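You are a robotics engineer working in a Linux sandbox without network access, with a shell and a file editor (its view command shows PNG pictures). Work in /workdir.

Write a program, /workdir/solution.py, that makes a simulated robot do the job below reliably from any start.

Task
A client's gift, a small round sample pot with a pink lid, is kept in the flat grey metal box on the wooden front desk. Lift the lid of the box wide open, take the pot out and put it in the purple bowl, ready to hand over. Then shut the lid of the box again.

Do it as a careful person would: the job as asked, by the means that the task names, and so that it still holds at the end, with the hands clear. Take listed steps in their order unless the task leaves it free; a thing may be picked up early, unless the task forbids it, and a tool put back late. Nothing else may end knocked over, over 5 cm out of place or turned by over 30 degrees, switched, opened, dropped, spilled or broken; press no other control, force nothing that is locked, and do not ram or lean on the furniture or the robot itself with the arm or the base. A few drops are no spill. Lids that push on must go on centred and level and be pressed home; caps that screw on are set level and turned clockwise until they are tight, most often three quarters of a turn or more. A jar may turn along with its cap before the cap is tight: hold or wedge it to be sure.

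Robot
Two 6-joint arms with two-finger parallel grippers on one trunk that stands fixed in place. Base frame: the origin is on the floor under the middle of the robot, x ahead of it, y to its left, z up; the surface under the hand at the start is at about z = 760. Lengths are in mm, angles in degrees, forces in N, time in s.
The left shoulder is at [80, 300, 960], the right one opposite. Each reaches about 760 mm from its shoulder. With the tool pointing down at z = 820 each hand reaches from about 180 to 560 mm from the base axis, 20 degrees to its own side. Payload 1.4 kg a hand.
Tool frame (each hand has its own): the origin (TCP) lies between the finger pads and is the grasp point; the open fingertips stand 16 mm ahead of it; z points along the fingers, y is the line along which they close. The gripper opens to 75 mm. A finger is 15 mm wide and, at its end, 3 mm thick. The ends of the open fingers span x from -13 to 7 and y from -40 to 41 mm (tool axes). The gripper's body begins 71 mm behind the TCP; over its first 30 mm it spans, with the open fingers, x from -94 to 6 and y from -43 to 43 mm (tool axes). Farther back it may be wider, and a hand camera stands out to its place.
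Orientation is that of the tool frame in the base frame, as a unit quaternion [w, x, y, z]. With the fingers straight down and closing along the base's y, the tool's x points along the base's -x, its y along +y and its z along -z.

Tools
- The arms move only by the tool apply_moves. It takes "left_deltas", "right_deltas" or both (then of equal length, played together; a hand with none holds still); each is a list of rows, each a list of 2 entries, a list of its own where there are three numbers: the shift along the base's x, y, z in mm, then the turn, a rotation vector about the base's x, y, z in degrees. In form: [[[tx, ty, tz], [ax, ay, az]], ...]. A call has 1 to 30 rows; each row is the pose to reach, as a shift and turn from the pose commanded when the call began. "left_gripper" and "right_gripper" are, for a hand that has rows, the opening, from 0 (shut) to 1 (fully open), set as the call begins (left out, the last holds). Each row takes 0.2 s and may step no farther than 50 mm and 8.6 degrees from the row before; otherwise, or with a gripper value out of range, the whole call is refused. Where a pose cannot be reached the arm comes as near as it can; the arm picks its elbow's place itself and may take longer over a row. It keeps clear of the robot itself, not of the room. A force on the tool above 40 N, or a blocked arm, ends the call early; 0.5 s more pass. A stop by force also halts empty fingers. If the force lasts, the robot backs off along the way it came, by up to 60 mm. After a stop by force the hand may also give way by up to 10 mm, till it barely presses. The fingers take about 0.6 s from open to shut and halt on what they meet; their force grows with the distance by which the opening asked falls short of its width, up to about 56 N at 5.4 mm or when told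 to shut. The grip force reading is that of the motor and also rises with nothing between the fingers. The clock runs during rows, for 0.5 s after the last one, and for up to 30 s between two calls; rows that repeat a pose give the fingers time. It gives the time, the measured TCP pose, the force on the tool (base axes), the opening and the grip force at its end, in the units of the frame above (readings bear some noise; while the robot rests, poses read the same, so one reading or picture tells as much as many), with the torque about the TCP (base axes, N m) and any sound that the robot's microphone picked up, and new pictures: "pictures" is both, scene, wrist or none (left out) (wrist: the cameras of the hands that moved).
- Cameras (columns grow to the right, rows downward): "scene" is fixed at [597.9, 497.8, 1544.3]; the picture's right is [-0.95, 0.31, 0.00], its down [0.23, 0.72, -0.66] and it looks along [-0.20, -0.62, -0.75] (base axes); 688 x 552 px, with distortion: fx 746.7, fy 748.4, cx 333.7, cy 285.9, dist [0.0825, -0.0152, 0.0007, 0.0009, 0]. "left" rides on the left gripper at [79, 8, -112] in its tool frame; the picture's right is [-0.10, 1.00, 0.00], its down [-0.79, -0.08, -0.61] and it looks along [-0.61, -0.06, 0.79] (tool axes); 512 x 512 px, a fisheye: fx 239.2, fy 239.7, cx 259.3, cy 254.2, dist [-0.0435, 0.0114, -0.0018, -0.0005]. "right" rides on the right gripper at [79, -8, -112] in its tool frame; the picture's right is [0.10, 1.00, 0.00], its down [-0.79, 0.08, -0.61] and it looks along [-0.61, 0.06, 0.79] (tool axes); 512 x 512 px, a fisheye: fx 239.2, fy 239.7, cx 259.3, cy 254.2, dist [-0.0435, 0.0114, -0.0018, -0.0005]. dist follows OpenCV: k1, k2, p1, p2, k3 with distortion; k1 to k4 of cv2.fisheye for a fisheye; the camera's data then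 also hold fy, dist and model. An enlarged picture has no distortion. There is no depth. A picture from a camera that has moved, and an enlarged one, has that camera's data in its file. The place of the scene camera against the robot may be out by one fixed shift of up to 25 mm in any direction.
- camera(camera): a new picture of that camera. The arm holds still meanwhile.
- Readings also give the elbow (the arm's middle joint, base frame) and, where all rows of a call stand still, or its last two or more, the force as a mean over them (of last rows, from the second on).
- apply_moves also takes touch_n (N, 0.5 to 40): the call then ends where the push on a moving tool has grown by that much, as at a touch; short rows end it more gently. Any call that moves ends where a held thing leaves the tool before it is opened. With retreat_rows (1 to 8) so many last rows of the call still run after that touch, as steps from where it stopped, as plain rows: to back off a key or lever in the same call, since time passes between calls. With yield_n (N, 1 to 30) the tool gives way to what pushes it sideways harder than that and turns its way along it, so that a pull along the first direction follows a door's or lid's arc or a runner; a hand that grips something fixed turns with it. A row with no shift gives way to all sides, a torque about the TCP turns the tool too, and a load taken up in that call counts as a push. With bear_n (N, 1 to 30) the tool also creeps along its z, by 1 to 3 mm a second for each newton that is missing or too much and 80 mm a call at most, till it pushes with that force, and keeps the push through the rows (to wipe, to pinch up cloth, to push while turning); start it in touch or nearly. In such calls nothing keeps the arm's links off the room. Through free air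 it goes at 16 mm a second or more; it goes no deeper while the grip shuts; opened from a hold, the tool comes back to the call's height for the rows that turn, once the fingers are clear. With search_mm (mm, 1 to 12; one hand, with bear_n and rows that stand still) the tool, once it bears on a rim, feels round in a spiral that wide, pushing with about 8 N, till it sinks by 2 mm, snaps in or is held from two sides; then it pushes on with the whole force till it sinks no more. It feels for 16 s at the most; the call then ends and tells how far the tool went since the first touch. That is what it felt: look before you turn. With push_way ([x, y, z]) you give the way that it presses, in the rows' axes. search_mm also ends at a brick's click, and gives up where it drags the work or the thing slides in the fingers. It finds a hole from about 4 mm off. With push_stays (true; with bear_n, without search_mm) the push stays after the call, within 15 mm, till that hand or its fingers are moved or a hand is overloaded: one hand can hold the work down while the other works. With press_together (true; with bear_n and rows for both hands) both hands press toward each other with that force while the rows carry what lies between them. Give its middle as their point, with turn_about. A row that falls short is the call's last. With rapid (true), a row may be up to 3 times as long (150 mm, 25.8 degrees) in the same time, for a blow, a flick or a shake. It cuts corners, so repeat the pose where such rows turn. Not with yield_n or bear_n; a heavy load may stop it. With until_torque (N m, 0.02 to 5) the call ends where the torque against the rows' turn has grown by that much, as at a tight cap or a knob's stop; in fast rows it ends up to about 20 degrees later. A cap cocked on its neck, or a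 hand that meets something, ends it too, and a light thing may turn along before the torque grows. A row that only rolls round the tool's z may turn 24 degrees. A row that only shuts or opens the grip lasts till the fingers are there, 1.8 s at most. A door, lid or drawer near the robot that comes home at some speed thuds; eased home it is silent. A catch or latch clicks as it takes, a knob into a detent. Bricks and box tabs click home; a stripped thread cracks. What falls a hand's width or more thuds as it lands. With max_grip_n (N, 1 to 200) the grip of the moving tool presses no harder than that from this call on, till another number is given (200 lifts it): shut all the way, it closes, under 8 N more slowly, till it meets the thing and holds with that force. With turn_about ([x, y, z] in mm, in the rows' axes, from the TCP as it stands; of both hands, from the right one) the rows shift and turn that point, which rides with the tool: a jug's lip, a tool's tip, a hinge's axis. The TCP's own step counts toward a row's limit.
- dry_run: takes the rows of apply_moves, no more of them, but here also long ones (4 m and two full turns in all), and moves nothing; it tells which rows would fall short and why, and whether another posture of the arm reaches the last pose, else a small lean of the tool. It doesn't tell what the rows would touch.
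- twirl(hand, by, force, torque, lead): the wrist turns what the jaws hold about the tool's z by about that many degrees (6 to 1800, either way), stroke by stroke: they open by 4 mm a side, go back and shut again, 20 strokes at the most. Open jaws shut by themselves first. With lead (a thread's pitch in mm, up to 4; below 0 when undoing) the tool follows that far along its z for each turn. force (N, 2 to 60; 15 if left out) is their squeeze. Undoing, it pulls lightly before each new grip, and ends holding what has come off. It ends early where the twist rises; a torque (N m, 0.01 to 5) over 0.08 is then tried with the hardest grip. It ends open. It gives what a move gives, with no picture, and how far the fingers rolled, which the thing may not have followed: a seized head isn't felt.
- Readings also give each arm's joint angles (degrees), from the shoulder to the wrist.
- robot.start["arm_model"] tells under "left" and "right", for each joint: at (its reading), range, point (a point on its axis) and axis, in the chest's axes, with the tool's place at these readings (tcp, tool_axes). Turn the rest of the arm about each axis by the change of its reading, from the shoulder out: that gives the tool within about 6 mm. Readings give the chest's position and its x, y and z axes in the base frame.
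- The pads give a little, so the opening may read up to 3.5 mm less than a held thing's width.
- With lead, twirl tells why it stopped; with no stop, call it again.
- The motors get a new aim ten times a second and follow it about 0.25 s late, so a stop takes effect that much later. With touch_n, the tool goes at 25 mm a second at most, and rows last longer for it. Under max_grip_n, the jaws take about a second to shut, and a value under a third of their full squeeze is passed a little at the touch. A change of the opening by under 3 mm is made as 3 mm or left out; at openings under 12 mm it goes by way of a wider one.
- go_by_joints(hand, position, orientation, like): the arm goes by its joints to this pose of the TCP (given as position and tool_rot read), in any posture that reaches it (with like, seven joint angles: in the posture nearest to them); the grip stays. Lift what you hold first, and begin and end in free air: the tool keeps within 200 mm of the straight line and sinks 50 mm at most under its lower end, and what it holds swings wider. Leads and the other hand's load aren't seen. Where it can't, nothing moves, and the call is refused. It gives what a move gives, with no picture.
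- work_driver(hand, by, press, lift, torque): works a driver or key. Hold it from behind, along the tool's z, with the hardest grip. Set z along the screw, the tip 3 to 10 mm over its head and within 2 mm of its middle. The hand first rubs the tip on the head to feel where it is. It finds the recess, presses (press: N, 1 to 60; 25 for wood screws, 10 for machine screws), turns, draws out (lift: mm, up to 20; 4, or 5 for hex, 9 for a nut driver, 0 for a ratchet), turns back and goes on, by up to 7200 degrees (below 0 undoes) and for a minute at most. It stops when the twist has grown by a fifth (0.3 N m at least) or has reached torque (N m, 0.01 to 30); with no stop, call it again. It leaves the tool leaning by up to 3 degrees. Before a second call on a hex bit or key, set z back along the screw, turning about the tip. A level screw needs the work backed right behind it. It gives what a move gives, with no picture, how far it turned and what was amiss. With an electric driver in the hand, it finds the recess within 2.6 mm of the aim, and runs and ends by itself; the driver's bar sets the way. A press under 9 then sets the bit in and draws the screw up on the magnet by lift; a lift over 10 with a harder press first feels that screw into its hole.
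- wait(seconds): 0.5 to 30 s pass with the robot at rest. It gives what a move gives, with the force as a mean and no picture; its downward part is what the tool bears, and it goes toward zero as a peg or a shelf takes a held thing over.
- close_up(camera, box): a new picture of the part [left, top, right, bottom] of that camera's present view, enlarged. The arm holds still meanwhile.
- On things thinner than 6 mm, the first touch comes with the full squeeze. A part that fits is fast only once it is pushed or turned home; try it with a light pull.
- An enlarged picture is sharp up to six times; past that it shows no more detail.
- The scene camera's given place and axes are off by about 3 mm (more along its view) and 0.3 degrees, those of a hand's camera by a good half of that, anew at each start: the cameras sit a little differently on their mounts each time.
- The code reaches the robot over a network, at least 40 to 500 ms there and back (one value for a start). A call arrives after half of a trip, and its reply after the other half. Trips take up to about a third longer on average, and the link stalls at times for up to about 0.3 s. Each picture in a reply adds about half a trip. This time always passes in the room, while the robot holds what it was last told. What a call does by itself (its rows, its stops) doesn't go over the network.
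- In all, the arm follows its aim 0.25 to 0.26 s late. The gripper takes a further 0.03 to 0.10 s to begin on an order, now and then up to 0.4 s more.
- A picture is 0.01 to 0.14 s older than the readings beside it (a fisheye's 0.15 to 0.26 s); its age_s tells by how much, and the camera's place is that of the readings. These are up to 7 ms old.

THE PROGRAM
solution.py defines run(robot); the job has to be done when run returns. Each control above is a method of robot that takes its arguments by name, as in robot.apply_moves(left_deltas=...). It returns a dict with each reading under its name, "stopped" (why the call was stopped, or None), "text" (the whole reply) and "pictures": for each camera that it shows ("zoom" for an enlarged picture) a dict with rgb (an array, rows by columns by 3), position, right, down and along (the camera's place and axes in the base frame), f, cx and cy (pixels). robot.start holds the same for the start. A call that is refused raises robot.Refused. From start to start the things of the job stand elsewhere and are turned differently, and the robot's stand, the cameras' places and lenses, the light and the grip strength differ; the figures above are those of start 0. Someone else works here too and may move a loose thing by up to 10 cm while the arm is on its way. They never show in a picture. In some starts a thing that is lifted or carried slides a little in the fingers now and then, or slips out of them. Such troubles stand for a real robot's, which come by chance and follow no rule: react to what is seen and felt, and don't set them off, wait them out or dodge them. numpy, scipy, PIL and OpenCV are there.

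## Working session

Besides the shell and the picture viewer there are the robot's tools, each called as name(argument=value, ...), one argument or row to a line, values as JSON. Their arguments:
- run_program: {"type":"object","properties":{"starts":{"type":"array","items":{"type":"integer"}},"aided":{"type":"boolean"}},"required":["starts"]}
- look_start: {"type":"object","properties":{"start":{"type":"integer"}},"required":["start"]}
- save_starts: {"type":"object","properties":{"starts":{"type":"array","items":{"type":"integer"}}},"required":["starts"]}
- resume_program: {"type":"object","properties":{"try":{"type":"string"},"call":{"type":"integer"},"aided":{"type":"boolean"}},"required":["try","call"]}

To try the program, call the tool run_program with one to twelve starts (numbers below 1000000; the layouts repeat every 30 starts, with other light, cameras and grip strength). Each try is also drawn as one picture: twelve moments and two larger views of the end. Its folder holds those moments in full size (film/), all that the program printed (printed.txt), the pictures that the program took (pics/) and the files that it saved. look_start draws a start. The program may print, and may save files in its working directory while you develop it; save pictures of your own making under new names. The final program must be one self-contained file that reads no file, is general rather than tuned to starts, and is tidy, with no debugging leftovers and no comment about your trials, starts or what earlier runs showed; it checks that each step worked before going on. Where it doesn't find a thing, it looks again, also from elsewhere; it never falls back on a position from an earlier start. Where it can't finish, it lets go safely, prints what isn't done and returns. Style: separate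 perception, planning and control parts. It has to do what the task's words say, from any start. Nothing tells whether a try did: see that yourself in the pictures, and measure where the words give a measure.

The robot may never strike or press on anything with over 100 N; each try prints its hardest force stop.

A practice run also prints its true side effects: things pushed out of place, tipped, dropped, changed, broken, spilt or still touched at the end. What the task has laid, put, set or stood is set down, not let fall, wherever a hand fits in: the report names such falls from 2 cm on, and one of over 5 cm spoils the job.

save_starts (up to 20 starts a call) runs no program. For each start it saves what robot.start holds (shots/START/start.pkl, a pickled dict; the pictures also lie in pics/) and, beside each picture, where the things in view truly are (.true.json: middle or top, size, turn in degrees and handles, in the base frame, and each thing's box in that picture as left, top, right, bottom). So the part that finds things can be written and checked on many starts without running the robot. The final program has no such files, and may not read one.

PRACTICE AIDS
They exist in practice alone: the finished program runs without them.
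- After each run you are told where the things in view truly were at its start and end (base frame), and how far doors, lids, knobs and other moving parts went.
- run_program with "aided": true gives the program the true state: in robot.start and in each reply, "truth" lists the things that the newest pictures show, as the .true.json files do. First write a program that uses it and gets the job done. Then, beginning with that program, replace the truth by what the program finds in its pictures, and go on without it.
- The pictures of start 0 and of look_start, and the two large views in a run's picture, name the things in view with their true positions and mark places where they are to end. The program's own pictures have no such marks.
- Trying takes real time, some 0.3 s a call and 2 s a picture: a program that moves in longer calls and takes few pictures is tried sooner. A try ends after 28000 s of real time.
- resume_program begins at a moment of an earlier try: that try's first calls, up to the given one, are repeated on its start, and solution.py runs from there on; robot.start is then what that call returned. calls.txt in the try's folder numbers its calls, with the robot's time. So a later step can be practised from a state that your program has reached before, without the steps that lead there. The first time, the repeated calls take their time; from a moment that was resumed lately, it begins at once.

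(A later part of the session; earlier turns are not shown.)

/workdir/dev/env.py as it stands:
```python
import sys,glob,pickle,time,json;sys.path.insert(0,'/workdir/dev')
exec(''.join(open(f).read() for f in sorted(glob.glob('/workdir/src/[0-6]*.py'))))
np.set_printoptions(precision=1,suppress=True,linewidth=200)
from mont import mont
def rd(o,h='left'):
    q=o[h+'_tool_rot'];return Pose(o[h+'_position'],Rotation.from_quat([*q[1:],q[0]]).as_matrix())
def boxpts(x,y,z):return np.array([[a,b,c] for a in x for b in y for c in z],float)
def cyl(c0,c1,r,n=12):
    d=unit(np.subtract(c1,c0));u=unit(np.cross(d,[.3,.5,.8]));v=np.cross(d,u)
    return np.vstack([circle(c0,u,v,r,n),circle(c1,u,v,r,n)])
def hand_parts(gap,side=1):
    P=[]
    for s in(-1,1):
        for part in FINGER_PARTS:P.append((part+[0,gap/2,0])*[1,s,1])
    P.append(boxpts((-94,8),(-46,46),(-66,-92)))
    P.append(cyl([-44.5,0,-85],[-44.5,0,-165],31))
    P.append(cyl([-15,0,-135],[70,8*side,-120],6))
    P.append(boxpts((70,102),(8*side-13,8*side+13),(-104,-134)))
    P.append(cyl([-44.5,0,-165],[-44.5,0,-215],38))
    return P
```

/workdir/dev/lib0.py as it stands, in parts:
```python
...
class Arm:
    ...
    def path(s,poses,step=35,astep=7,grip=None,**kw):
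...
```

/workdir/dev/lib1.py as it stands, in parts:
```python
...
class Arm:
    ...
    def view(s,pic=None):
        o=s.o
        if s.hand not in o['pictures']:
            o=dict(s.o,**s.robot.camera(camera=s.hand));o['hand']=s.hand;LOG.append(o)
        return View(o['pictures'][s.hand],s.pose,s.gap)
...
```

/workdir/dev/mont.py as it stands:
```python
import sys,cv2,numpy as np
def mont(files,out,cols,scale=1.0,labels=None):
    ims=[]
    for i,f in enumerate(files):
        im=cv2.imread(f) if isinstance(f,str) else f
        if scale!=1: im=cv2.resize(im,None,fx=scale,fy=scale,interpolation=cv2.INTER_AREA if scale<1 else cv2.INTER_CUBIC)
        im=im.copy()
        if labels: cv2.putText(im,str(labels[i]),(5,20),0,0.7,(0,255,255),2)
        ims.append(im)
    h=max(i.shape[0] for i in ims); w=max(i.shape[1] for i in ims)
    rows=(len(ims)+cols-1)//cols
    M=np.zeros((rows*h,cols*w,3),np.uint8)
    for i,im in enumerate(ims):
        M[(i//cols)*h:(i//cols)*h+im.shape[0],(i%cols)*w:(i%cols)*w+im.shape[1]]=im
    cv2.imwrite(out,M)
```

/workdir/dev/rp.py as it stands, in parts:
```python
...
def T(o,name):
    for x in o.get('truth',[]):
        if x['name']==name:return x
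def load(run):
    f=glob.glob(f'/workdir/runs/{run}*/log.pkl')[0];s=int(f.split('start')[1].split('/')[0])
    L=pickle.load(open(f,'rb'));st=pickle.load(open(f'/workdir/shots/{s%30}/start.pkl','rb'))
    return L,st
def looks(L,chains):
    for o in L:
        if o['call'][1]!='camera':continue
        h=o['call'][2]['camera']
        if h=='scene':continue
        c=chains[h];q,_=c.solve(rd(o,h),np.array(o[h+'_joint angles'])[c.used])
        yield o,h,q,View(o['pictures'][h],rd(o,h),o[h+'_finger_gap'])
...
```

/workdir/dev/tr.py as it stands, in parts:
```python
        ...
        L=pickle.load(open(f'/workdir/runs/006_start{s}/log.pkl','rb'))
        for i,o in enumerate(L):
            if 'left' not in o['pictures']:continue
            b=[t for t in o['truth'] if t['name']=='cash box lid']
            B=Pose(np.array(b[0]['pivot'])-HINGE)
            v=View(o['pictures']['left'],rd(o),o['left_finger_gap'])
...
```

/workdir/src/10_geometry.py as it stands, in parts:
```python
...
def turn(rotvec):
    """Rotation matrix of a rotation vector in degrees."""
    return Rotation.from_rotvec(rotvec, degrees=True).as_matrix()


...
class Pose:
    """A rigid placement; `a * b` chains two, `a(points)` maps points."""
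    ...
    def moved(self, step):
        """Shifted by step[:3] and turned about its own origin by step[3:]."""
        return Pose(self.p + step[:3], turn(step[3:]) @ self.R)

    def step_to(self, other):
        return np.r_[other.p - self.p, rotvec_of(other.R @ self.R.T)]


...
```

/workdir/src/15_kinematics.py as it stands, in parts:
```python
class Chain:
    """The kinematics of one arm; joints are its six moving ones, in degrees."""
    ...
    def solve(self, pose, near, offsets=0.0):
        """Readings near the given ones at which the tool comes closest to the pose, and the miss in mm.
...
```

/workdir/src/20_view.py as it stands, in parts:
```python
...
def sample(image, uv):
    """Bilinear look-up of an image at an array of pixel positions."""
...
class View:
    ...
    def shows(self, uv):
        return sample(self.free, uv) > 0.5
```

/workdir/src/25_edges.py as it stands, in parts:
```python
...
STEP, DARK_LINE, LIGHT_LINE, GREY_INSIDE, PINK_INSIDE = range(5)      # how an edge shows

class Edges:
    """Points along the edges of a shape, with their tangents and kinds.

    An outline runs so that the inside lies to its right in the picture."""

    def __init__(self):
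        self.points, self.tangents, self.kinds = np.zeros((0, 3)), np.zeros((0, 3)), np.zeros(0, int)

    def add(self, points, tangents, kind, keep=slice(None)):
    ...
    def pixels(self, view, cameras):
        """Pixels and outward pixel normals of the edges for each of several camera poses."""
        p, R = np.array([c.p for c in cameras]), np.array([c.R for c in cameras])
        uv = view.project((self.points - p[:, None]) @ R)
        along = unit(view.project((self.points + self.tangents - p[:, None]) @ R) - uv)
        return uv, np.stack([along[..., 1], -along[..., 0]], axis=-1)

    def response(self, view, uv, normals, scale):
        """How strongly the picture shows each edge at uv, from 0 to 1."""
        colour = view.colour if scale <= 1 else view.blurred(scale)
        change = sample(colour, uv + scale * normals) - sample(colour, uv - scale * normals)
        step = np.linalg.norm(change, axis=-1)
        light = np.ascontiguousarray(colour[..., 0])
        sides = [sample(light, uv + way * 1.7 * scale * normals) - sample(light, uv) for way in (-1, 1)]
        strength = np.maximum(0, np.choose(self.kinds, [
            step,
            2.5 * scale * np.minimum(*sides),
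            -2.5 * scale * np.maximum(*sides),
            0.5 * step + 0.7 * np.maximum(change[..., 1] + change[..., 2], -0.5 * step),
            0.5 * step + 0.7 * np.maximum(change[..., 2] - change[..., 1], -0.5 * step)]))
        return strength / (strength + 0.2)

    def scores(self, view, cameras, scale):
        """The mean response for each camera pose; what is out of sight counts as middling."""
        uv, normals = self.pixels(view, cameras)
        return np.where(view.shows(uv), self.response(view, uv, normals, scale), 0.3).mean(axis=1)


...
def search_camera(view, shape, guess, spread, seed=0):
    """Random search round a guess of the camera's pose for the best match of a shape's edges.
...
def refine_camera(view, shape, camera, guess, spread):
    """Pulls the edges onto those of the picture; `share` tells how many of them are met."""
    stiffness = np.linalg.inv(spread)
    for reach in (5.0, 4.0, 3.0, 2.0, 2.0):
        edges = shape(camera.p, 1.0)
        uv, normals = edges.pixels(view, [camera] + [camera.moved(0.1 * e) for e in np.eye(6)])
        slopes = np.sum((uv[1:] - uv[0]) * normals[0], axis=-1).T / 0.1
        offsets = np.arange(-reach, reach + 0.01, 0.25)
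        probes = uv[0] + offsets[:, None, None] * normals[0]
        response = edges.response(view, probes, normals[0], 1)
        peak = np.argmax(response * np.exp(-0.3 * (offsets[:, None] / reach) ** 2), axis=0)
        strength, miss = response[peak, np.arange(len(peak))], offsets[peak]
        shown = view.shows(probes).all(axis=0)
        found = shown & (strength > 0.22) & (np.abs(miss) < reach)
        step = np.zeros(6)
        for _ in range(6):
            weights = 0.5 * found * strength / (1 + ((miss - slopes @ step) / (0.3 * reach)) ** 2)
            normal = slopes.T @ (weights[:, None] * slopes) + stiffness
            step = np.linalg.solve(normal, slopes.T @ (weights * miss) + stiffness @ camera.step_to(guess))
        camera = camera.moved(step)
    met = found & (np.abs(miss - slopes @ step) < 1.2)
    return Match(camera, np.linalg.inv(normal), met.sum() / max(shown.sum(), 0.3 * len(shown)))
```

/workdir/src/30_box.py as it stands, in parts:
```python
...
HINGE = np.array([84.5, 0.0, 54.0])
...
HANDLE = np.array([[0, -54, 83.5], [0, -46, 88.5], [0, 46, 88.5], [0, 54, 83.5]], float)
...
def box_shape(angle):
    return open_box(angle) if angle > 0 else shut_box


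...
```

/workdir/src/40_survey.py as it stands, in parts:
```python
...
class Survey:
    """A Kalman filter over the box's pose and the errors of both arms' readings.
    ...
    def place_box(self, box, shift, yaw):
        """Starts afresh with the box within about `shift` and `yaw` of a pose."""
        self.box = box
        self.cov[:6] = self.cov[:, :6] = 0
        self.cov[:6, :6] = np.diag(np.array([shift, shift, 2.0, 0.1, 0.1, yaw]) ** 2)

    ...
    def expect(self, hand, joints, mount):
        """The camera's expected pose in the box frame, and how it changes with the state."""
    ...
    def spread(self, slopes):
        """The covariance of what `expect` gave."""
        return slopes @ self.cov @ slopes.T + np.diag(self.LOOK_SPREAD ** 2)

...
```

```bash
cd /workdir && nproc && cat > dev/fitbox.py <<'E'
import env
from rp import *
from multiprocessing import Pool
cv2.setNumThreads(1)
P0=dict(depth=83,corner=7,seam=53.5,hx=84.5,hz=54,bin=5.6,rim=.6,sh_z=76.4,sh_in=2.2,t_z=80,t_in=7,top=82,lockx=-86.5,lockz=33,lockr=10.5,hand=88.5,lidseam=53.5,lidin=0,bz=.5)
def setp(p):
    e=env;e.BOX_DEPTH=p['depth'];e.BOX_CORNER=p['corner'];e.SEAM_Z=p['seam'];e.HINGE=np.array([p['hx'],0,p['hz']])
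    e.LOCK=np.array([p['lockx'],0,p['lockz']]);e.LOCK_RADIUS=p['lockr'];e.HANDLE[1:3,2]=p['hand']
    r=e.ring;e.SEAM,e.RIM,e.SHOULDER=r(p['seam'],0),r(p['seam'],p['rim']),r(p['sh_z'],p['sh_in'])
    e.BODY=np.vstack([r(p['bz'],p['bin']),e.SEAM]);e.LID=np.vstack([r(p['lidseam'],p['lidin']),e.SHOULDER,r(p['t_z'],p['t_in']),r(p['top'],13)])
D=[]
for run in sys.argv[1:]:
    L,st=load(run);ch={h:Chain(st,h) for h in('left','right')}
    for o,h,q,v in looks(L,ch):
        t=T(o,'cash box lid');ang=t['now'] if t['now']>1 else 0
        if o[h+'_finger_gap']<31 and ang>0 and abs(o[h+'_position'][1]-t['pivot'][1])<30:continue
        S=Survey(ch);b=T(o,'cash box');yaw=b['yaw']+90 if b else 0
        S.place_box(Pose(t['pivot'],turn([0,0,yaw]))*Pose(-HINGE),2,.5)
        g,H=S.expect(h,q,v.mount);C=S.spread(H);sh=box_shape(ang)
        ms=[refine_camera(v,sh,search_camera(v,sh,g,C,seed),g,C) for seed in range(2)]
        m=max(ms,key=lambda m:m.share);D.append([v,ang,g,C,m.camera])
print(len(D))
def ev(p,keep=False):
    setp(p);out=[]
    for d in D:
        v,ang,g,C,c=d;sh=env.box_shape(ang);m=refine_camera(v,sh,c,g,C)
        e=sh(m.camera.p,.5);uv,n=e.pixels(v,[m.camera]);ok=v.shows(uv);out.append(e.response(v,uv,n,1)[ok].mean())
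        if keep:d[4]=m.camera
    return np.mean(out)
p=dict(P0);best=ev(p,True);print(best)
for sweep,st in enumerate((1,1,.5,.5,.3)):
    for k in p:
        c=[dict(p,**{k:p[k]+d*st}) for d in(-2,-1,1,2)]
        with Pool(4) as pool:r=pool.map(ev,c)
        if max(r)>best+1e-4:p=c[int(np.argmax(r))];best=ev(p,True)
    print(round(best,4),{k:round(v,1) for k,v in p.items()},flush=True)
E
timeout 560 python3 dev/fitbox.py 018 019
```

```text
2
30
0.4993492
0.5413 {'depth': 81, 'corner': 7, 'seam': 54.5, 'hx': 85.5, 'hz': 53, 'bin': 7.6, 'rim': -1.4, 'sh_z': 76.4, 'sh_in': 1.2, 't_z': 81, 't_in': 7, 'top': 84, 'lockx': -86.5, 'lockz': 33, 'lockr': 10.5, 'hand': 88.5, 'lidseam': 53.5, 'lidin': 0, 'bz': 0.5}
0.5413 {'depth': 81, 'corner': 7, 'seam': 54.5, 'hx': 85.5, 'hz': 53, 'bin': 7.6, 'rim': -1.4, 'sh_z': 76.4, 'sh_in': 1.2, 't_z': 81, 't_in': 7, 'top': 84, 'lockx': -86.5, 'lockz': 33, 'lockr': 10.5, 'hand': 88.5, 'lidseam': 53.5, 'lidin': 0, 'bz': 0.5}
0.5413 {'depth': 81, 'corner': 7, 'seam': 54.5, 'hx': 85.5, 'hz': 53, 'bin': 7.6, 'rim': -1.4, 'sh_z': 76.4, 'sh_in': 1.2, 't_z': 81, 't_in': 7, 'top': 84, 'lockx': -86.5, 'lockz': 33, 'lockr': 10.5, 'hand': 88.5, 'lidseam': 53.5, 'lidin': 0, 'bz': 0.5}
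0.5413 {'depth': 81, 'corner': 7, 'seam': 54.5, 'hx': 85.5, 'hz': 53, 'bin': 7.6, 'rim': -1.4, 'sh_z': 76.4, 'sh_in': 1.2, 't_z': 81, 't_in': 7, 'top': 84, 'lockx': -86.5, 'lockz': 33, 'lockr': 10.5, 'hand': 88.5, 'lidseam': 53.5, 'lidin': 0, 'bz': 0.5}
0.5413 {'depth': 81, 'corner': 7, 'seam': 54.5, 'hx': 85.5, 'hz': 53, 'bin': 7.6, 'rim': -1.4, 'sh_z': 76.4, 'sh_in': 1.2, 't_z': 81, 't_in': 7, 'top': 84, 'lockx': -86.5, 'lockz': 33, 'lockr': 10.5, 'hand': 88.5, 'lidseam': 53.5, 'lidin': 0, 'bz': 0.5}
```

```bash
cd /workdir && cat > dev/fitbox.py <<'E'
import env
from rp import *
P0=dict(depth=82,corner=7,seam=53.5,hx=85,hz=54,bin=5.6,rim=.6,sh_z=76.4,sh_in=2.2,t_z=80,t_in=7,top=82,lockx=-86.5,lockz=33,lockr=10.5,hand=88.5,lidseam=53.5,lidin=0,bias=0)
def setp(p):
    e=env;e.BOX_DEPTH=p['depth'];e.BOX_CORNER=p['corner'];e.SEAM_Z=p['seam'];e.HINGE=np.array([p['hx'],0,p['hz']])
    e.LOCK=np.array([p['lockx'],0,p['lockz']]);e.LOCK_RADIUS=p['lockr'];e.HANDLE[1:3,2]=p['hand']
    r=e.ring;e.SEAM,e.RIM,e.SHOULDER=r(p['seam'],0),r(p['seam'],p['rim']),r(p['sh_z'],p['sh_in'])
    e.BODY=np.vstack([r(.5,p['bin']),e.SEAM]);e.LID=np.vstack([r(p['lidseam'],p['lidin']),e.SHOULDER,r(p['t_z'],p['t_in']),r(p['top'],13)])
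D=[];p=dict(P0);setp(p)
for run in sys.argv[1:]:
    L,st=load(run);ch={h:Chain(st,h) for h in('left','right')}
    for o,h,q,v in looks(L,ch):
        t=T(o,'cash box lid');ang=t['now'] if t['now']>1 else 0
        if o[h+'_finger_gap']<31 and ang>0 and abs(o[h+'_position'][1]-t['pivot'][1])<30:continue
        S=Survey(ch);b=T(o,'cash box');yaw=b['yaw']+90 if b else 0
        S.place_box(Pose(t['pivot'],turn([0,0,yaw]))*Pose(-HINGE),2,.5)
        g,H=S.expect(h,q,v.mount);C=S.spread(H);sh=env.box_shape(ang)
        ms=[refine_camera(v,sh,search_camera(v,sh,g,C,seed),g,C) for seed in range(2)]
        m=max(ms,key=lambda m:m.share);D.append([v,ang,g,C,m.camera])
K=list(p);print(len(D))
for it,reach in enumerate((6,6,5,5,4,4,3,3,2.5,2.5,2,2)):
    A=np.eye(len(K))/9;b=np.array([P0[k]-p[k] for k in K])/9;keep=[];met=[]
    for d in D:
        v,ang,g,C,c=d;setp(p);e=env.box_shape(ang)(c.p,1)
        uv,n=e.pixels(v,[c]+[c.moved(.1*x) for x in np.eye(6)]);J=np.sum((uv[1:]-uv[0])*n[0],-1).T/.1;G=[]
        for k in K:
            setp(dict(p,**{k:p[k]+.01}));e2=env.box_shape(ang)(c.p,1)
            gk=np.sum((e2.pixels(v,[c])[0][0]-uv[0])*n[0],-1)/.01 if len(e2.points)==len(e.points) else np.zeros(len(e.points))
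            G.append((e.kinds==GREY_INSIDE)*1. if k=='bias' else np.clip(gk,-8,8))
        G=np.array(G).T;off=np.arange(-reach,reach+.01,.25);pr=uv[0]+off[:,None,None]*n[0];r=e.response(v,pr,n[0],1)
        pk=np.argmax(r*np.exp(-.3*(off[:,None]/reach)**2),0);s=r[pk,np.arange(len(pk))];miss=off[pk]-p['bias']*(e.kinds==GREY_INSIDE);sh=v.shows(pr).all(0)
        w=.5*sh*(s>.22)*(abs(off[pk])<reach)*s/(1+(miss/(.3*reach))**2);met.append(((abs(miss)<1)&(w>0)).sum()/sh.sum())
        Ci=np.linalg.inv(C);N=J.T@(w[:,None]*J)+Ci;M=J.T@(w[:,None]*G);r0=J.T@(w*miss)+Ci@c.step_to(g)
        A+=G.T@(w[:,None]*G)-M.T@np.linalg.solve(N,M);b+=G.T@(w*miss)-M.T@np.linalg.solve(N,r0);keep.append((N,M,r0))
    x=np.linalg.solve(A,b)
    for d,(N,M,r0) in zip(D,keep):d[4]=d[4].moved(np.linalg.solve(N,r0-M@x))
    for k,y in zip(K,x):p[k]+=y
    if it%4==3:print('%.3f'%np.mean(met),' '.join('%s=%.1f'%kv for kv in p.items()),flush=True)
print(np.sqrt(np.diag(np.linalg.inv(A))).round(2))
E
timeout 560 python3 dev/fitbox.py 018 019
```

```text
30
0.678 depth=83.9 corner=7.6 seam=53.0 hx=85.1 hz=54.5 bin=7.5 rim=0.5 sh_z=75.4 sh_in=0.4 t_z=79.6 t_in=7.1 top=82.7 lockx=-84.9 lockz=30.4 lockr=11.1 hand=85.1 lidseam=53.7 lidin=0.2 bias=-0.9
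0.766 depth=83.7 corner=7.4 seam=52.7 hx=85.1 hz=54.1 bin=7.4 rim=0.5 sh_z=75.1 sh_in=0.3 t_z=79.8 t_in=7.7 top=82.4 lockx=-84.7 lockz=30.1 lockr=11.2 hand=84.7 lidseam=53.7 lidin=0.2 bias=-0.7
0.829 depth=83.3 corner=7.1 seam=52.5 hx=84.7 hz=53.8 bin=7.2 rim=0.8 sh_z=74.7 sh_in=0.3 t_z=79.5 t_in=7.5 top=82.3 lockx=-84.3 lockz=29.8 lockr=11.1 hand=84.6 lidseam=53.9 lidin=0.3 bias=-0.6
[0.1 0.4 0.3 0.3 0.4 0.2 0.2 0.3 0.1 1.6 2.5 0.4 0.4 0.6 0.2 0.4 0.4 0.2 0.1]
```

```bash
cd /workdir && python3 - <<'E'
p='/workdir/src/25_edges.py';s=open(p).read()
s=s.replace('''    def response(self, view, uv, normals, scale):
        """How strongly the picture shows each edge at uv, from 0 to 1."""''','''    def contrast(self, view, uv, normals, scale):
        """How strongly the picture shows each edge at uv."""''')
s=s.replace("        strength = np.maximum(0, np.choose","        return np.maximum(0, np.choose").replace('''        return strength / (strength + 0.2)

''','''
    def nearest(self, view, uv, normals, reach):
        """For each edge: how far along its normal the picture shows it, how clearly, and if it is in sight."""
        offsets = np.arange(-reach - 1.5, reach + 1.51, 0.25)[:, None]
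        probes = uv + offsets[..., None] * normals
        contrast = self.contrast(view, probes, normals, 1)
        clear = saturate(contrast)
        peak = np.argmax(clear * np.exp(-0.3 * (offsets / reach) ** 2) * (np.abs(offsets) <= reach), axis=0)
        # A step in the logarithm peaks on its dark side; weighing by brightness finds its middle.
        is_line = np.isin(self.kinds, (DARK_LINE, LIGHT_LINE))
        weights = (contrast * np.exp(sample(view.light, probes) * ~is_line)) ** 4 + 1e-12
        miss = offsets[peak, 0]
        for _ in range(2):
            near = weights * (np.abs(offsets - miss) <= 1.5)
            miss = (near * offsets).sum(axis=0) / near.sum(axis=0)
        shown = view.shows(uv + reach * normals) & view.shows(uv - reach * normals)
        clear = clear[peak, np.arange(len(peak))]
        return miss, clear * (shown & (clear > 0.22) & (np.abs(miss) < reach)), shown

''')
s=s.replace("self.response(view, uv, normals, scale), 0.3)","saturate(self.contrast(view, uv, normals, scale)), 0.3)")
s=s.replace('''class Edges:''','''def saturate(contrast):
    return contrast / (contrast + 0.2)


class Edges:''')
a=s.index("        offsets = np.arange(-reach, reach + 0.01");b=s.index("        step = np.zeros(6)")
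s=s[:a]+"        miss, clear, shown = edges.nearest(view, uv[0], normals[0], reach)\n"+s[b:]
s=s.replace("0.5 * found * strength /","0.5 * clear /").replace("met = found & (","met = (clear > 0) & (")
open(p,'w').write(s)
p='/workdir/dev/fitbox.py';s=open(p).read()
a=s.index("G=np.array(G).T;");b=s.index("met.append")
s=s[:a]+"G=np.array(G).T;miss,s,sh=e.nearest(v,uv[0],n[0],reach);miss=miss-p['bias']*(e.kinds==GREY_INSIDE)\n        w=.5*s/(1+(miss/(.3*reach))**2);"+s[b:]
s=s.replace("(6,6,5,5,4,4,3,3,2.5,2.5,2,2)","(6,5,5,4,4,3,3,2.5,2.5,2,2,2)")
open(p,'w').write(s)
p='/workdir/dev/rp.py';s=open(p).read()
s=s.replace("    return L,st\n","""    for i,o in enumerate(L):
        if 'call' not in o:o['call']=(i,'camera' if 'cmd' not in o and o['pictures'] else 'move',{'camera':o['hand']})
    return L,st
""")
open(p,'w').write(s)
E
timeout 560 python3 dev/fitbox.py 018 019 016_start3 013_start2 013_start6 013_start5 013_start3
```

```text
42
0.704 depth=83.5 corner=7.5 seam=52.8 hx=85.3 hz=54.3 bin=8.0 rim=0.8 sh_z=75.0 sh_in=1.1 t_z=78.6 t_in=6.3 top=82.0 lockx=-83.6 lockz=29.9 lockr=10.8 hand=84.9 lidseam=54.2 lidin=0.3 bias=-0.8
0.733 depth=83.4 corner=7.3 seam=52.7 hx=85.0 hz=54.1 bin=8.1 rim=1.1 sh_z=74.8 sh_in=1.1 t_z=79.2 t_in=7.6 top=81.8 lockx=-83.2 lockz=29.6 lockr=10.8 hand=84.6 lidseam=54.4 lidin=0.7 bias=-0.8
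0.736 depth=83.4 corner=7.4 seam=52.5 hx=85.3 hz=53.6 bin=7.6 rim=1.3 sh_z=74.5 sh_in=1.1 t_z=78.7 t_in=8.0 top=81.0 lockx=-82.9 lockz=29.2 lockr=10.8 hand=84.3 lidseam=53.9 lidin=0.7 bias=-0.7
[0.1 0.4 0.2 0.3 0.4 0.2 0.2 0.3 0.1 1.4 2.5 0.3 0.4 0.4 0.2 0.3 0.4 0.2 0.1]
```

```bash
cd /workdir && python3 - <<'E'
import sys,glob;sys.path.insert(0,'/workdir/dev')
from mont import *
d='/workdir/runs/019_start2/pics/'
z=sorted(glob.glob(d+'*zoom.png'));r=sorted(glob.glob(d+'*right.png'))
mont(z+[r[-5],r[-1],r[-2]],'/workdir/dev/m1.png',3,1)
E
```

```text
(no output)
```

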